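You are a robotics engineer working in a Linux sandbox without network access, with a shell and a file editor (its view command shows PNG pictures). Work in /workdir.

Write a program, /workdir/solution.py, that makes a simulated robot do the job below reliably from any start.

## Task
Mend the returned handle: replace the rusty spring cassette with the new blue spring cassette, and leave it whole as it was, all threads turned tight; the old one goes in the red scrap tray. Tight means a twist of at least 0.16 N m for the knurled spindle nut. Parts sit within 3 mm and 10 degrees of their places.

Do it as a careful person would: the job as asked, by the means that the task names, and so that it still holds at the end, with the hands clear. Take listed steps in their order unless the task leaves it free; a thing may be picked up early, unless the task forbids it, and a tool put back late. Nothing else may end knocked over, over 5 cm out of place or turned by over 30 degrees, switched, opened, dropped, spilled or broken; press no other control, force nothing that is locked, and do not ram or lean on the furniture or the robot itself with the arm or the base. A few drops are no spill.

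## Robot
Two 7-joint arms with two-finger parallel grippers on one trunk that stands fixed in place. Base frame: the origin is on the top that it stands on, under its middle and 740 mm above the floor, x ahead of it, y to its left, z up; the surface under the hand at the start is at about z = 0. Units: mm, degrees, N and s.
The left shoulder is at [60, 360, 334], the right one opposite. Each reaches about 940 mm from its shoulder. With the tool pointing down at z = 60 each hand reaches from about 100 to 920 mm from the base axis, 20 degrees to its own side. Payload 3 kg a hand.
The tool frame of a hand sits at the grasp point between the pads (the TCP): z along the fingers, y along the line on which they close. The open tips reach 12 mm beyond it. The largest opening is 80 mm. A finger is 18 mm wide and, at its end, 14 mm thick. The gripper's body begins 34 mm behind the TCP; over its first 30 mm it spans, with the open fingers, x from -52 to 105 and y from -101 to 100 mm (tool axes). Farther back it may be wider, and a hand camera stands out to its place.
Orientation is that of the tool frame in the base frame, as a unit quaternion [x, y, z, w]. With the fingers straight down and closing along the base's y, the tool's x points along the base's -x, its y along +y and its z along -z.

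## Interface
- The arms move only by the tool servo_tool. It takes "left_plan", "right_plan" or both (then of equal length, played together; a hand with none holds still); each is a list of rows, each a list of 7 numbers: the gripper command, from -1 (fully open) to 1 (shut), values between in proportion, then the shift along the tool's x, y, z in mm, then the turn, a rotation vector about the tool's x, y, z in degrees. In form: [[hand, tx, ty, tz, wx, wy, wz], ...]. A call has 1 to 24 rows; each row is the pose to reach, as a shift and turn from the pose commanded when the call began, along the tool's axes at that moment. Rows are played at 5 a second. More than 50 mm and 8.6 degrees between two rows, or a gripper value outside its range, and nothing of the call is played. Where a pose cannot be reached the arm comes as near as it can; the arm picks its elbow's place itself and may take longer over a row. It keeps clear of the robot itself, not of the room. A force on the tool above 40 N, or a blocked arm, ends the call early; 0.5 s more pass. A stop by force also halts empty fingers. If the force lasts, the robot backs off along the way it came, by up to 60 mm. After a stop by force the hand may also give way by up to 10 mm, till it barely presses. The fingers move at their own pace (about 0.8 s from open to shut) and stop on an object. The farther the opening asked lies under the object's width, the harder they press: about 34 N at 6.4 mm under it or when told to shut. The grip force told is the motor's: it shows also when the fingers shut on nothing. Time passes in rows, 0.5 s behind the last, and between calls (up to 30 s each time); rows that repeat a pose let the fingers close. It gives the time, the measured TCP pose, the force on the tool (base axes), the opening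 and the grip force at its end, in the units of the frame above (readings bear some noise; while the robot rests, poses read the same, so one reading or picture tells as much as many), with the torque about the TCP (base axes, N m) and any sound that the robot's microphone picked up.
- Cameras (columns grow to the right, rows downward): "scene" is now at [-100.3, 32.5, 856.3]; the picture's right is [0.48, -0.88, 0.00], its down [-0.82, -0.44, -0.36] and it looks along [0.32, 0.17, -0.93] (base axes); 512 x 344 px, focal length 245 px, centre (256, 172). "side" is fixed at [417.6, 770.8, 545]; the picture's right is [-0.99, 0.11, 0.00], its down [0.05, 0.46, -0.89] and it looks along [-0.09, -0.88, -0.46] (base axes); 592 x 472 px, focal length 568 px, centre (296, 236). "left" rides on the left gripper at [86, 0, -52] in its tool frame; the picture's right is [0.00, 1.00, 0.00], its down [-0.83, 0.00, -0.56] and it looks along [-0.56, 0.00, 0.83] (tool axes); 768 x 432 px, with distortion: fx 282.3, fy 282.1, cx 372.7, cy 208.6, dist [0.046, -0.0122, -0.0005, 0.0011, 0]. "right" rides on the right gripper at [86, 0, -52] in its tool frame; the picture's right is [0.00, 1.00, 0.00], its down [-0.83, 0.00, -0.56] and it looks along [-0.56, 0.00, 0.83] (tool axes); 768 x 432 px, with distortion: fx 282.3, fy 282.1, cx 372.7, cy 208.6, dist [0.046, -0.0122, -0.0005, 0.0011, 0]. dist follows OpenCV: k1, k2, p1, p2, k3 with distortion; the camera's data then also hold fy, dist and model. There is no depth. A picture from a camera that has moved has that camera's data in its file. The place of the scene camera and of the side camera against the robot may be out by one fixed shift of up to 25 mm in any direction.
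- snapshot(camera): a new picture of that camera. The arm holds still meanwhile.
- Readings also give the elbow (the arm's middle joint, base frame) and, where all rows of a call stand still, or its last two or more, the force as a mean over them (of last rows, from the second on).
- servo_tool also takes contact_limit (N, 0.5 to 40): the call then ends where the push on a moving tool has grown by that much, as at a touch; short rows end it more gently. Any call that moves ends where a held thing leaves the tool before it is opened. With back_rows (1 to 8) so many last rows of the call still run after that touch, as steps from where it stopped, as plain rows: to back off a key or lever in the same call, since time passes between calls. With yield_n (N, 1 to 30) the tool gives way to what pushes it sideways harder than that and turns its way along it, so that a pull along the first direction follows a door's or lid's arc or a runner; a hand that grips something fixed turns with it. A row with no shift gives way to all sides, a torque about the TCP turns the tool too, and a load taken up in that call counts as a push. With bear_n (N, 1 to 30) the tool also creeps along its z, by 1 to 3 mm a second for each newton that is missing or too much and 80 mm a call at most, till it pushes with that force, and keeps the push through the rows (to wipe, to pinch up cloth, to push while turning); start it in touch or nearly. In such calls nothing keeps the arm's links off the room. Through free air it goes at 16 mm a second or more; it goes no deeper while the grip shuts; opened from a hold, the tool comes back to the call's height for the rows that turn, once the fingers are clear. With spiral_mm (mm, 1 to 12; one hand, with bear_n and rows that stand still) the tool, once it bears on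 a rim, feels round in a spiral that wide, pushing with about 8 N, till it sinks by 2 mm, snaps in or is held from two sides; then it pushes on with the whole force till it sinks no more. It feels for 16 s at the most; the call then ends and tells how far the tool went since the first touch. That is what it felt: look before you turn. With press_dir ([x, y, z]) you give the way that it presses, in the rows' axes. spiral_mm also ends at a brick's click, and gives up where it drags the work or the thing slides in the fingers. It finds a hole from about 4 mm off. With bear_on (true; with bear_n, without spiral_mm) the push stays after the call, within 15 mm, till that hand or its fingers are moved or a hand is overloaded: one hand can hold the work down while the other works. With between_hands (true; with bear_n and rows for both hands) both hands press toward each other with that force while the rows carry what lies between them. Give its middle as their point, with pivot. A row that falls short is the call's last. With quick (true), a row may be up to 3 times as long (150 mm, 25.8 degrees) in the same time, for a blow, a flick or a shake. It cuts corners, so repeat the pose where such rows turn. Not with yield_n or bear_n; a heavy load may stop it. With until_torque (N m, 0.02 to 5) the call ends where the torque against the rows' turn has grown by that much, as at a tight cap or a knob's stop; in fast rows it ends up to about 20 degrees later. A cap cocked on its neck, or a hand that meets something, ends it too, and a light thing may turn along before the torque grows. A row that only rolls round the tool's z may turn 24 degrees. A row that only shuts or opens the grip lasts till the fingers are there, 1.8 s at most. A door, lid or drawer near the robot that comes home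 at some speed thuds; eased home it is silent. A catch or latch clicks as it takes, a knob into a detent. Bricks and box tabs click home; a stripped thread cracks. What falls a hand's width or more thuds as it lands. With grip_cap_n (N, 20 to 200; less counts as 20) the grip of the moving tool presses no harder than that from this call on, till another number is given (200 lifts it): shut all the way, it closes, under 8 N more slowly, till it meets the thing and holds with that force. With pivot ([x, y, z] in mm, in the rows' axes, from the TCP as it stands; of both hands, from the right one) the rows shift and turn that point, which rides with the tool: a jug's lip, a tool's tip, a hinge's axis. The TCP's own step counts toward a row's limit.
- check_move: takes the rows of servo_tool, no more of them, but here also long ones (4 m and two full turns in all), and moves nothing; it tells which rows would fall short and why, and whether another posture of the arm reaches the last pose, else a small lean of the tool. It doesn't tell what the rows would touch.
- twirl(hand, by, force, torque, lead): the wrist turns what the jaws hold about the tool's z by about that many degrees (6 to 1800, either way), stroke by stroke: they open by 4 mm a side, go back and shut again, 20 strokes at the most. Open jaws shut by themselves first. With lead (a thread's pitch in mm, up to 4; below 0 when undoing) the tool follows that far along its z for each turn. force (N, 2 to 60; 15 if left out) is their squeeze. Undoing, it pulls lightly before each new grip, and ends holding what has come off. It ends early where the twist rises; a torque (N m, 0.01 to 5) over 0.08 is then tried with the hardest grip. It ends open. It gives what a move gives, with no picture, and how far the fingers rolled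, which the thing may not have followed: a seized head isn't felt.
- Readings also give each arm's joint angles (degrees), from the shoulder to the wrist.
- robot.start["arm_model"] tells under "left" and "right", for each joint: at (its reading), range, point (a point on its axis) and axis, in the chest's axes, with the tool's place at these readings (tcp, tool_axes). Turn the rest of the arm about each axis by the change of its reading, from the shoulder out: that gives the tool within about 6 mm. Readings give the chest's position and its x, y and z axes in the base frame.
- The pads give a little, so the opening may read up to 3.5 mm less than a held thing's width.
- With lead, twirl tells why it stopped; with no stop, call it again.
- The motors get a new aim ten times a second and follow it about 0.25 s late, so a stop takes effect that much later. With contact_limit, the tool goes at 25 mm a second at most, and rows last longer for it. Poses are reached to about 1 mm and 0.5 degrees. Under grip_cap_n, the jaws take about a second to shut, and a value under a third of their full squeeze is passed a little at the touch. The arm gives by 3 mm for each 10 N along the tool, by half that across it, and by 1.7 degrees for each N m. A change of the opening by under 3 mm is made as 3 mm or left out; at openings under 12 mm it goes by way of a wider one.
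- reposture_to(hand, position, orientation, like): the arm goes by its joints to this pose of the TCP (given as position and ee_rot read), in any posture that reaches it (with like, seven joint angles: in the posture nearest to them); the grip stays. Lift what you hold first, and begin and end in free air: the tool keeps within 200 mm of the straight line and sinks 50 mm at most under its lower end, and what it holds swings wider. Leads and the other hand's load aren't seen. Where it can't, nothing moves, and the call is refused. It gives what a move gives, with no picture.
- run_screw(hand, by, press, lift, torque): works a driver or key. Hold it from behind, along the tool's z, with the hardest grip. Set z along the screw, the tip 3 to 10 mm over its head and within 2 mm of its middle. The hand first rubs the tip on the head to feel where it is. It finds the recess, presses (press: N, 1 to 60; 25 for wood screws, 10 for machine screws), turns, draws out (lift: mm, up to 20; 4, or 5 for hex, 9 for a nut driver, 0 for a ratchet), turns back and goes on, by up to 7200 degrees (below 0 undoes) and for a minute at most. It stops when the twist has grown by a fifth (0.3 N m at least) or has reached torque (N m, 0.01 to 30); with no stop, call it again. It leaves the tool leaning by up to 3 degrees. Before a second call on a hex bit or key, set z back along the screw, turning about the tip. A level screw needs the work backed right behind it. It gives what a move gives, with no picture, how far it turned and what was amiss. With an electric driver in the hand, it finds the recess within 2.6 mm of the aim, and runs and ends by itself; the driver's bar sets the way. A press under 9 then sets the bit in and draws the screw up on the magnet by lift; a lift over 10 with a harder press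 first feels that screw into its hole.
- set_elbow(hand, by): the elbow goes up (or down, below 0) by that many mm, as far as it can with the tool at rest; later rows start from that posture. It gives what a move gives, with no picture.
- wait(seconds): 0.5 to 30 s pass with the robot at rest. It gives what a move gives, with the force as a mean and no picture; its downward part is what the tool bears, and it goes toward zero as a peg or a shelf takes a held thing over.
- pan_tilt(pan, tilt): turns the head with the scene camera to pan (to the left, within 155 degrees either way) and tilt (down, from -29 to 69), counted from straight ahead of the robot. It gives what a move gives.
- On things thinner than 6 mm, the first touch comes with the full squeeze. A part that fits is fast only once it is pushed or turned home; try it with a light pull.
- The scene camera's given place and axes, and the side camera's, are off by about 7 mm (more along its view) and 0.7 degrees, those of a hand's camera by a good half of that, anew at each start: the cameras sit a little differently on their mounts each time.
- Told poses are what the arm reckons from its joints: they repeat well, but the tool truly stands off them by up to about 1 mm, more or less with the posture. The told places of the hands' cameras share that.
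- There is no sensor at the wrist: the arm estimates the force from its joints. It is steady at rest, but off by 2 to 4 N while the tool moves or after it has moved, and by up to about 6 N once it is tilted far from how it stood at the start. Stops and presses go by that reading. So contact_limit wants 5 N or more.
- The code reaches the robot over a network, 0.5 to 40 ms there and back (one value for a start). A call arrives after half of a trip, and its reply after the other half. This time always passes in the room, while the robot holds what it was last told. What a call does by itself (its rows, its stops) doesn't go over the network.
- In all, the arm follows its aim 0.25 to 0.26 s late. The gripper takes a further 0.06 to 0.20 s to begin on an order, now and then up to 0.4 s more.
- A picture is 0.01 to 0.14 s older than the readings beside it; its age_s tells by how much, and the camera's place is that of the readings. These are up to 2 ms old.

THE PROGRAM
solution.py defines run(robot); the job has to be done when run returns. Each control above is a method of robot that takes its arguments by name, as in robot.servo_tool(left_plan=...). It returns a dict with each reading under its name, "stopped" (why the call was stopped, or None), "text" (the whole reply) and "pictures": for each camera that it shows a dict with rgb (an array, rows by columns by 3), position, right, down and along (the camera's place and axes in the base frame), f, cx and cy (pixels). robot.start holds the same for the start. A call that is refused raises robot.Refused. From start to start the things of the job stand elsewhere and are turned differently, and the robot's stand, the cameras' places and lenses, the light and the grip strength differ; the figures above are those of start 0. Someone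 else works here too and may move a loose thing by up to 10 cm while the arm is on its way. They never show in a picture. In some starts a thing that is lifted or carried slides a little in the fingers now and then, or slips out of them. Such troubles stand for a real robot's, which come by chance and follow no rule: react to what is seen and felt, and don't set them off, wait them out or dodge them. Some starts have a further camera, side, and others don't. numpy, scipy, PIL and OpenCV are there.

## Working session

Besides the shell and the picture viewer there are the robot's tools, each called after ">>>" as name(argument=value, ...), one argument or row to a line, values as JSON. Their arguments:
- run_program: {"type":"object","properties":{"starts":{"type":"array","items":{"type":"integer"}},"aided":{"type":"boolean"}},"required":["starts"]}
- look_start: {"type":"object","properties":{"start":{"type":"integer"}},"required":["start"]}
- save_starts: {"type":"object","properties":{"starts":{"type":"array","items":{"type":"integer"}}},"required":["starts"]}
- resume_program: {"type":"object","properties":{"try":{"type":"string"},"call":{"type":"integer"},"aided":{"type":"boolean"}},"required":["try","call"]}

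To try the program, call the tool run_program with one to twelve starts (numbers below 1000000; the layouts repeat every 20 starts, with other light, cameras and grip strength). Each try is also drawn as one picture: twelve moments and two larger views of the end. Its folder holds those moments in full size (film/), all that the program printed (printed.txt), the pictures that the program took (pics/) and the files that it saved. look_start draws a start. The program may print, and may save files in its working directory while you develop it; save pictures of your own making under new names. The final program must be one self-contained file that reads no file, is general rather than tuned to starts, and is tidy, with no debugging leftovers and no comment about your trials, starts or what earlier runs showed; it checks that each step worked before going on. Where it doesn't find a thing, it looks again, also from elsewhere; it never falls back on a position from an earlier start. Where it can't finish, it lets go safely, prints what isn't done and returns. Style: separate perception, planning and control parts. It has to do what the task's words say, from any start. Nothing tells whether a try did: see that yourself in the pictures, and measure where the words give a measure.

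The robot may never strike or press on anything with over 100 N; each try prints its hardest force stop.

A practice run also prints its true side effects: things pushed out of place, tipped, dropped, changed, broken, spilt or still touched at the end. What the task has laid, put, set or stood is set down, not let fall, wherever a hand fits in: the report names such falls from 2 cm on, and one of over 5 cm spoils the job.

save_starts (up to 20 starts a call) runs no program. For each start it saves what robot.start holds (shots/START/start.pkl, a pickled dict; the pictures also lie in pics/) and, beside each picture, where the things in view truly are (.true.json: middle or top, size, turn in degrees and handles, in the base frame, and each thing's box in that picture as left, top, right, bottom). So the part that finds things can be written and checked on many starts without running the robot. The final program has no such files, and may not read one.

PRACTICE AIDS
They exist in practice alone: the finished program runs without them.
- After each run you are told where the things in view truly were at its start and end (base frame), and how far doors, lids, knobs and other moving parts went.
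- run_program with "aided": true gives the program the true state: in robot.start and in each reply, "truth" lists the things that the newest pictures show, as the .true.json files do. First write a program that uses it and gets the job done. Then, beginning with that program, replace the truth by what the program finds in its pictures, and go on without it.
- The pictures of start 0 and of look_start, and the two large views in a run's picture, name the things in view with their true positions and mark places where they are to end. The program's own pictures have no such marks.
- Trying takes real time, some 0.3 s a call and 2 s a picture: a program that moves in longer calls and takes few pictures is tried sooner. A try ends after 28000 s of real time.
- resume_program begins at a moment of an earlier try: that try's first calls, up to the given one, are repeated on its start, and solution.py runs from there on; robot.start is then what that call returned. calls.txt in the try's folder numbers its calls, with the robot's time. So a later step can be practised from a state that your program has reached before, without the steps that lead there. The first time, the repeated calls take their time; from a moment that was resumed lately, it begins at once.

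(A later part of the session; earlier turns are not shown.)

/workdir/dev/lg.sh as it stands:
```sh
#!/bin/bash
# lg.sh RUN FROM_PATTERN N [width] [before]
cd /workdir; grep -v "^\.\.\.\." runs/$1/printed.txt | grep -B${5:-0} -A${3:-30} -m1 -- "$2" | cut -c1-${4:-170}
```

```bash
cd /workdir; dev/lg.sh 029_start5 "calibrate" 45 170 2 | grep -v " repos \| servo"; echo; grep -E "DROP|LANDED|INSPECT|fallen|leg |Stopped|Trying|UPSIDE|Traceback" runs/029_start12/printed.txt | cut -c1-190 | head -50
```

```text
   #20 look right 
  calibrate 5 [-5.29  1.15 -6.87  0.39 -0.11  0.24] (250.1 91.7 0.0 y-0.4 t0.0) -> (249.3 80.2 0.0 y-0.3 t0.0) share 0.86
  find blue spri 520 (195.2 -239.9 0.0 y-164.7 t0.0) share 0.66 TRUE [192.0, -250.0, 7.0] y-164.0 t0
   #23 look right 
  fallen blue spri 1 0.18 (9 -53 17) t40 b83 | 0.17 (-1 -56 19) t56 b-162 | 0.17 (-6 -62 6) t21 b-153 TRUE [192.0, -250.0, 7.0] y-164.0 t0
   #26 look right 
  fallen blue spri 1 0.96 (192 -248 18) t22 b-29 | 0.56 (199 -251 18) t56 b166 | 0.55 (200 -251 18) t56 b165 TRUE [192.0, -250.0, 7.0] y-164.0 t0
   #33 look left 
   #35 look left 
   #39 look left 
  calibrate 3 [-3.91  3.2  -6.09  0.22  0.2   0.04] (249.3 80.2 0.0 y-0.3 t0.0) -> (250.4 80.2 0.0 y0.1 t0.0) share 0.85
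   #42 look left 
   #47 look left 
   #49 look left 
  INSPECT blue spri 3 0.84 (194 -250 9) t22 b61 | 0.46 (195 -242 19) t65 b95 TRUE [192.0, -250.0, 7.0] y-164.0 t0
   #51 look left 
  fallen blue spri 1 0.97 (192 -246 17) t22 b41 | 0.53 (189 -256 20) t75 b-103 | 0.52 (199 -245 17) t74 b-167 TRUE [192.0, -250.0, 7.0] y-164.0 t0
   #53 look left 
  fallen blue spri 1 0.34 (-119 -3 17) t55 b-143 | 0.34 (-101 -17 17) t56 b-155 | 0.34 (-101 -17 17) t56 b-157 TRUE [192.0, -250.0, 7.0] y-164.0 t0
   #55 look left 
  fallen blue spri 1 0.96 (193 -250 7) t25 b64 | 0.94 (196 -243 18) t13 b2 | 0.58 (188 -237 20) t80 b-49 TRUE [192.0, -250.0, 7.0] y-164.0 t0
Stopped: the blue spring cassette is not to be seen. Not done: find the handle, the tray and the new cassette; take off the dust cup; take off the nut; take off the stop 

  leg dust cup ('left', '(301.5 -19.9 108.0 y-120.0 t0.0)', 'aside 0', 'direct', 'cost 1.3') 0.4s
DROP dust cup at (246.7 -64.5 124.0 y0.0 t0.1) rel [-55. -45.]
The dust cup: forced drop. Trying again.
  fallen dust cup 2 0.60 (175 -62 22) t0 b38 | 0.35 (177 -61 33) t79 b16 | 0.26 (509 -173 35) t43 b14 TRUE [174.0, -62.0, 20.0] y-90.0 t180
  INSPECT dust cup 3 0.64 (175 -63 20) t2 b164 | 0.63 (175 -63 21) t2 b-168 TRUE [174.0, -62.0, 20.0] y-90.0 t180
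LANDED dust cup (array([-128.,  -42.,   20.]), 'tilt', 180) found (array([-127.,  -43.,    0.]), 0)
  leg dust cup ('left', '(174.9 -62.5 28.0 y15.0 t0.0)', 'aside 0', 'direct', 'cost 0.7') 1.2s
  UPSIDE DOWN dust cup TRUE [174.0, -62.0, 20.0] y-90.0 t180
  leg dust cup ('left', '(176.2 -62.5 28.0 y15.0 t0.0)', 'aside 0', 'relay', 'cost 0.7') 1.2s
  UPSIDE DOWN dust cup TRUE [174.0, -62.0, 20.0] y-90.0 t180
DROP dust cup at (145.7 -112.1 45.1 y-25.8 t0.0) rel [-156.  -92.]
The dust cup: forced drop. Trying again.
  fallen dust cup 2 0.66 (153 -100 21) t2 b-180 | 0.37 (152 -102 31) t73 b-92 | 0.21 (255 80 40) t45 b-143 TRUE [152.0, -99.0, 20.0] y-109.0 t180
  INSPECT dust cup 3 0.65 (153 -100 20) t1 b114 | 0.63 (153 -100 20) t2 b120 TRUE [152.0, -99.0, 20.0] y-109.0 t180
LANDED dust cup (array([-150.,  -79.,   20.]), 'tilt', 180) found (array([-149.,  -79.,    0.]), 0)
  leg dust cup ('left', '(152.9 -99.4 28.0 y0.0 t0.0)', 'aside 0', 'direct', 'cost 0.7') 1.8s
  UPSIDE DOWN dust cup TRUE [152.0, -99.0, 20.0] y-109.0 t180
  leg dust cup ('left', '(154.6 -99.0 28.0 y0.0 t0.0)', 'aside 0', 'relay', 'cost 0.7') 1.8s
  UPSIDE DOWN dust cup TRUE [152.0, -99.0, 20.0] y-109.0 t180
  fallen dust cup 2 0.66 (142 79 20) t1 b-40 | 0.41 (141 82 24) t75 b107 | 0.41 (142 81 24) t73 b93 TRUE [140.0, 80.0, 20.0] y19.0 t0
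  INSPECT dust cup 3 0.62 (142 80 18) t2 b-108 | 0.62 (142 80 19) t2 b-124 TRUE [140.0, 80.0, 20.0] y19.0 t0
  leg dust cup ('right', '(141.5 79.7 28.0 y0.0 t0.0)', 'aside 0', 'direct', 'cost 0.7') 2.1s
  leg spindle n ('left', '(301.5 -19.9 115.8 y-0.0 t0.0)', 'aside 0', 'direct', 'cost 0.0') 0.1s
DROP spindle nut at (302.7 9.6 124.1 y-131.5 t0.6) rel [ 2. 30.]
The spindle nut: forced drop. Trying again.
  fallen spindle n 2 0.61 (301 -22 100) t53 b171 | 0.55 (404 33 14) t56 b40 | 0.47 (282 -9 91) t76 b-45 TRUE [305.0, 20.0, 93.0] y164.0 t90
  INSPECT spindle n 3 0.41 (240 -19 22) t78 b-179 | 0.38 (239 -19 21) t84 b0 TRUE [305.0, 20.0, 93.0] y164.0 t90
  INSPECT spindle n 3 0.31 (262 12 12) t45 b107 | 0.29 (262 12 13) t50 b97 TRUE [305.0, 20.0, 93.0] y164.0 t90
  fallen spindle n 1 0.72 (307 22 93) t87 b-111 | 0.70 (255 -122 20) t86 b179 | 0.64 (484 97 14) t40 b115 TRUE [305.0, 20.0, 93.0] y164.0 t90
  INSPECT spindle n 3 0.39 (320 16 88) t83 b88 | 0.37 (301 14 108) t88 b169 TRUE [305.0, 20.0, 93.0] y164.0 t90
  INSPECT spindle n 3 0.34 (259 -118 26) t90 b0 | 0.32 (266 -123 14) t58 b107 
  fallen spindle n 1 0.84 (389 27 14) t59 b100 | 0.75 (404 22 14) t52 b156 | 0.68 (318 7 128) t72 b151 TRUE [305.0, 20.0, 93.0] y164.0 t90
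  INSPECT spindle n 3 0.41 (315 14 147) t68 b36 | 0.39 (324 21 129) t82 b78 TRUE [305.0, 20.0, 93.0] y164.0 t90
  INSPECT spindle n 3 0.24 (254 -47 25) t82 b175 | 0.23 (260 -45 17) t61 b-104 TRUE [305.0, 20.0, 93.0] y164.0 t90
  fallen spindle n 1 0.80 (261 -121 21) t88 b-1 | 0.68 (267 86 14) t7 b-117 | 0.59 (250 103 20) t82 b-20 TRUE [305.0, 20.0, 93.0] y164.0 t90
  INSPECT spindle n 3 0.43 (255 77 10) t74 b-174 | 0.38 (255 103 23) t78 b-177 TRUE [305.0, 20.0, 93.0] y164.0 t90
  fallen spindle n 1 0.77 (317 9 93) t63 b-7 | 0.72 (255 -139 22) t39 b136 | 0.61 (276 5 128) t72 b-47 TRUE [305.0, 20.0, 93.0] y164.0 t90
  INSPECT spindle n 3 0.42 (302 22 84) t88 b73 | 0.35 (319 7 80) t83 b100 TRUE [305.0, 20.0, 93.0] y164.0 t90
  INSPECT spindle n 3 0.37 (258 -120 12) t82 b-158 | 0.32 (262 -122 27) t82 b-10 TRUE [305.0, 20.0, 93.0] y164.0 t90
  fallen spindle n 1 0.85 (254 71 21) t89 b10 | 0.66 (284 -19 108) t16 b-18 | 0.61 (319 -1 93) t15 b147 TRUE [305.0, 20.0, 93.0] y164.0 t90
  INSPECT spindle n 3 0.36 (260 80 23) t89 b-179 | 0.35 (262 54 15) t85 b87 TRUE [305.0, 20.0, 93.0] y164.0 t90
  INSPECT spindle n 3 0.44 (302 -20 102) t66 b150 | 0.41 (295 -26 115) t81 b39 TRUE [305.0, 20.0, 93.0] y164.0 t90
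LANDED spindle nut (array([ 5., 40., 93.]), 'tilt', 90) found False
Stopped: the spindle nut is not to be seen. Not done: take off the nut; take off the stop cam; put the rusty cassette in the scrap tray; fit the blue cassette; fit the stop cam; fit the nut 
```

```bash
cd /workdir; cat dev/crop.py; dev/lg.sh 029_start12 "fallen spindle n 1 0.72" 12 150 | grep "#.* look"; dev/lg.sh 029_start12 "DROP spindle nut" 12 150 | grep "#.* look"
```

```text
# crop.py cols k half run:call:x,y,z ... -> v/a.png
import sys; sys.path.insert(0,'/workdir/dev')
exec(open('/workdir/dev/tp.py').read()); from pic import files
cols,k,half=int(sys.argv[1]),float(sys.argv[2]),int(sys.argv[3]); ims=[]
for a in sys.argv[4:]:
    run,calls,p=a.split(':'); p=np.array([float(x) for x in p.split(',')])
    for c in calls.split(','):
        d=load(files(run)[int(c)]); v=View(d,np.zeros(6)); u=np.clip(v.project(p[None])[0],0,[767,431]).astype(int)
        im=cv2.copyMakeBorder(d['rgb'],200,200,200,200,0)[u[1]+200-half:u[1]+200+half,u[0]+200-half:u[0]+200+half]
        im=cv2.resize(im,None,fx=k,fy=k,interpolation=cv2.INTER_CUBIC); cv2.putText(im,'%s:%s d%.0f'%(run[4:],c,np.linalg.norm(v.place-p)),(3,12),0,.4,(255,255,0),1); ims.append(im)
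sheet(ims,cols)
   #185 look left {'knur': ([305.0, 20.0, 93.0], 164.0, 90)}
   #187 look left {'knur': ([305.0, 20.0, 93.0], 164.0, 90)}
   #189 look left {'knur': ([305.0, 20.0, 93.0], 164.0, 90)}
   #191 look left {'knur': ([305.0, 20.0, 93.0], 164.0, 90)}
   #194 look left {'knur': ([305.0, 20.0, 93.0], 164.0, 90)}
   #160 look left {'knur': ([305.0, 20.0, 93.0], 164.0, 90)}
   #162 look left {'knur': ([305.0, 20.0, 93.0], 164.0, 90)}
   #164 look left {'knur': ([305.0, 20.0, 93.0], 164.0, 90)}
```

```bash
cd /workdir; python dev/crop.py 5 2.5 55 029_start12:160,162,185,187,189:305,20,93; cat dev/tp.py
```

```text
import sys, json, glob, time
exec(open('/workdir/src/a_head.py').read() + open('/workdir/src/b_perception.py').read() + open('/workdir/src/c_planning.py').read())
np.set_printoptions(suppress=True, linewidth=200, precision=2)
def load(f):
    d = json.load(open(f[:-4] + '.json')); d['rgb'] = cv2.imread(f)[:, :, ::-1].copy(); return d
def xyz(p): return None if p is None else np.r_[p[:3, 3], heading(p)].round(2)
def overlay(view, outline, pose, k=4, half=70):
    pts = view.project(view.seen_edges(outline, pose)[0]); c = pts.mean(0).astype(int)
    im = np.clip(255 * (view.rgb / 1.3) ** .7, 0, 255).astype(np.uint8)
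    im = cv2.copyMakeBorder(im, 400, 400, 400, 400, 0); c = np.clip(c, -200, 900)
    im = cv2.resize(im[c[1] + 400 - half:c[1] + 400 + half, c[0] + 400 - half:c[0] + 400 + half], None, fx=k, fy=k, interpolation=cv2.INTER_CUBIC)
    for p in pts: cv2.circle(im, tuple(((p - c + half + .5) * k - .5).round().astype(int).tolist()), 1, (0, 255, 0), -1)
    return im
def sheet(ims, cols, out='v/a.png'):
    h = max(i.shape[0] for i in ims); w = max(i.shape[1] for i in ims)
    W = np.zeros((h * ((len(ims) + cols - 1) // cols), w * cols, 3), np.uint8)
    for n, i in enumerate(ims): W[n // cols * h:n // cols * h + i.shape[0], n % cols * w:n % cols * w + i.shape[1]] = i
    cv2.imwrite('/workdir/' + out, W[:, :, ::-1])

import pickle
def chains_of(start):
    chest = shift(*start['chest position']); chest[:3, :3] = np.array(start['chest axes']).T
    return {s: Chain(start['arm_model'][s], chest) for s in ('left', 'right')}
```

View /workdir/v/a.png

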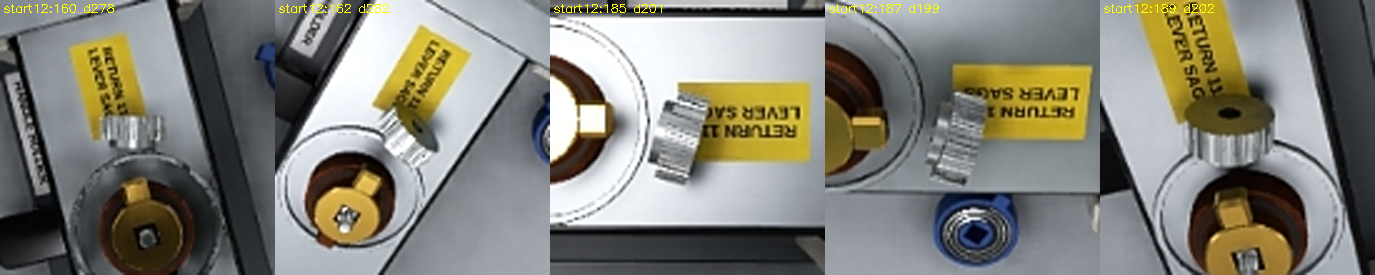

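```bash
cd /workdir; cat dev/t18.py; cat dev/pic.py | head -20; ls runs/029_start12/pics | head -5; ls runs/029_start12/pics/*.true.json 2>/dev/null | wc -l; for r in runs/02[6-9]_*; do echo $r $(grep -E "look .*knur" $r/printed.txt | sed -E "s/.*'knur': \(([^)]*)\).*/\1/" | sort | uniq -c | tr -s ' ' | tr '\n' ';'); done
```

```text
exec(open('/workdir/dev/t15.py').read().split("if __name__")[0])
SC,K,DEEP=map(float,sys.argv[1:4]); which=sys.argv[4].split(',')
def contrast(view, outline, points, normals, width):
    channel, sign = outline[:, 6].astype(int), outline[:, 7]
    across = normals * np.maximum(width, view.pixel_size(points))[..., None]
    px=[view.project(points + k*across) for k in (-DEEP,-1,1)]
    deep,inner,outer=[view.sample(p,channel) for p in px]
    step = inner-outer
    step = np.where(sign == 0, np.abs(step)-K*np.abs(deep-inner), step * sign)
    return np.tanh(step / SC) * view.inside(px[2])
out=[]
for run in sorted(r.split('/')[-1] for r in glob.glob('/workdir/runs/026*')):
    for run,n,part,room,v,true in cases(run):
        if part.name[:4] not in which or not true or not v.inside(v.project(true[0][None]))[0] or (run[9:],n) in (('8',41),('1',84),('16',87)): continue
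        ray=unit(true[0]-v.place); off=lambda p: np.linalg.norm(np.cross(p-v.place,ray),axis=-1)
        pl=room.resting_places(v.aim); near=off(pl+[0,0,part.height/2])<16
        t=[s for l,s in find_fallen([v],part,pl[near]) if off(l[:3])<12]; f=[s for l,s in find_fallen([v],part,pl[~near]) if off(l[:3])>12]
        out.append((max(t,default=0),max(f,default=0)))
a=np.array(out); print(sys.argv[1:],'wins %d/%d'%((a[:,0]>a[:,1]).sum(),len(a)),' '.join('%.0f/%.0f'%tuple(100*x) for x in a))
# pic.py cols scale run:call ... -> v/a.png ; call = hook number
import sys, glob, re, cv2, numpy as np
def files(run):
    looks=[int(m.group(1)) for m in re.finditer(r'#(\d+) look', open(f'/workdir/runs/{run}/printed.txt').read())]
    pics=sorted(f for f in glob.glob(f'/workdir/runs/{run}/pics/*.png') if not re.search(r'/000_',f))
    return dict(zip(looks,pics))
if __name__=='__main__':
    cols,scale=int(sys.argv[1]),float(sys.argv[2]); ims=[]
    for a in sys.argv[3:]:
        run,calls=a.split(':')
        for c in calls.split(','):
            im=cv2.resize(cv2.imread(files(run)[int(c)]),None,fx=scale,fy=scale,interpolation=cv2.INTER_AREA)
            cv2.putText(im,run+':'+c,(4,14),0,.45,(0,255,255),1); ims.append(im)
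    h,w=ims[0].shape[:2]; W=np.zeros((h*((len(ims)+cols-1)//cols),w*cols,3),np.uint8)
    for n,i in enumerate(ims): W[n//cols*h:n//cols*h+h,n%cols*w:n%cols*w+w]=i
    cv2.imwrite('/workdir/v/a.png',W)
000_left.json
000_left.png
000_right.json
000_right.png
000_scene.json
0
runs/026_start1
runs/026_start11 2 [300.0, 37.0, 86.0], -157.0, 180;
runs/026_start13 2 [299.0, -53.0, 86.0], -156.0, 180; 41 [300.0, -66.0, 86.0], -156.0, 180;
runs/026_start16
runs/026_start19
runs/026_start2
runs/026_start3 2 [300.0, -15.0, 86.0], 154.0, 180; 12 [300.0, -16.0, 86.0], 154.0, 180;
runs/026_start4
runs/026_start7
runs/026_start8
runs/027_start1
runs/028_start1 2 [157.0, 272.0, 13.0], -166.0, 90; 15 [160.0, 272.0, 13.0], -166.0, 90;
runs/028_start8 25 [350.0, 191.0, 13.0], 0.0, 90;
runs/029_start12 39 [305.0, 20.0, 93.0], 164.0, 90;
runs/029_start5
```

```bash
cd /workdir; for r in 028_start1 028_start8 029_start12; do grep -E "look .*knur" runs/$r/printed.txt | awk '{printf "%s ", $1}' | tr -d '#' | cut -c1-150; echo; done; cat dev/t15.py | head -40
```

```text
254 256 258 260 350 352 356 403 405 407 409 411 414 416 419 511 515 

157 159 161 163 165 168 170 172 174 241 243 250 253 255 257 259 261 263 307 309 312 314 316 318 321 

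160 162 164 168 170 174 178 180 183 185 187 189 191 194 199 202 204 206 208 210 212 215 222 225 227 229 231 233 235 245 248 250 253 255 258 260 262 26

# stage-1 any-way search on all overview pictures taken during searches
import sys, re, pickle; sys.path.insert(0,'/workdir/dev')
exec(open('/workdir/dev/tp.py').read()); from pic import files
PARTS={p.name[:9]:p for p in (NEW,OLD,CAM,NUT,CUP)}
chains=chains_of(pickle.load(open('/workdir/shots/1/start.pkl','rb')))
def P(m): return frame(tuple(map(float,m[:3])),float(m[3]))
def cases(run):
    F=files(run); me={'left':np.zeros(6),'right':np.zeros(6)}; n=side=None; room=Room(chains); seen=set(); L=open(f'/workdir/runs/{run}/printed.txt').read().split('\n')
    for i,l in enumerate(L):
        m=re.search(r'#(\d+) look (\w+)',l)
        if m: n,side=int(m[1]),m[2]
        m=re.search(r'calibrate \d \[(.*?)\]',l)
        if m: me[side]=np.array(m[1].split(),float)
        m=re.search(r'find_(handle|tray|leaflet) \((\S+) (\S+) (\S+) y(\S+)',l)
        if m: setattr(room,m[1],P(m.groups()[1:]))
        m=re.search(r'  (find|spindle) (.{8,9}?) (12 )?\((\S+) (\S+) (\S+) y(\S+) t',l)
        if m and m[2] in PARTS and (m[1]=='spindle' or m[3]): room.parts[PARTS[m[2]]]=P(m.groups()[3:])
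        m=re.search(r'  find (.{8,9}?) 520',l)
        if m and n not in seen and n>20:
            seen.add(n); part=PARTS[m[1]]
            t=next((x for x in L[i:i+60] if x.startswith('LANDED')),''); t=re.search(r"\(array\(\[(.*?)\]\), 'tilt', (\d+)",t)
            true=t and (np.array(t[1].split(','),float)+room.handle[:3,3],int(t[2]))
            room.parts.setdefault(CAM,raised(room.handle,93))
            yield run,n,part,room,View(load(F[n]),me[side]),true
if __name__=='__main__':
  for run in sorted(r.split('/')[-1] for a in sys.argv[1:] for r in glob.glob('/workdir/runs/'+a)):
    for run,n,part,room,v,true in cases(run):
        t=time.time(); spot=v.place+v.pose[:3,2]*v.place[2]/-v.pose[2,2]
        places=room.resting_places(v.aim)
        f=find_fallen([v],part,places)
        print(part.name[:5],run[9:],n,true and (true[0].round(),true[1],'in' if v.inside(v.project(true[0][None]))[0] else 'OUT'),' | '.join('%.2f %s%s t%.0f'%(s,'*' if true and np.linalg.norm(l[:2]-true[0][:2])<14 else '',str(l[:3].round().astype(int).tolist()).replace(' ',''),np.degrees(np.arccos(abs(l[5])))) for l,s in f[:3]),'%.0fs'%(time.time()-t),flush=True)
```

```bash
cd /workdir; python dev/crop.py 6 3 38 028_start1:254,256,350,352,356,511:160,272,13 028_start8:157,159,168,241,243,250:350,191,13 029_start12:183,199,208,215,222,245:305,20,93
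```

```text
(no output)
```

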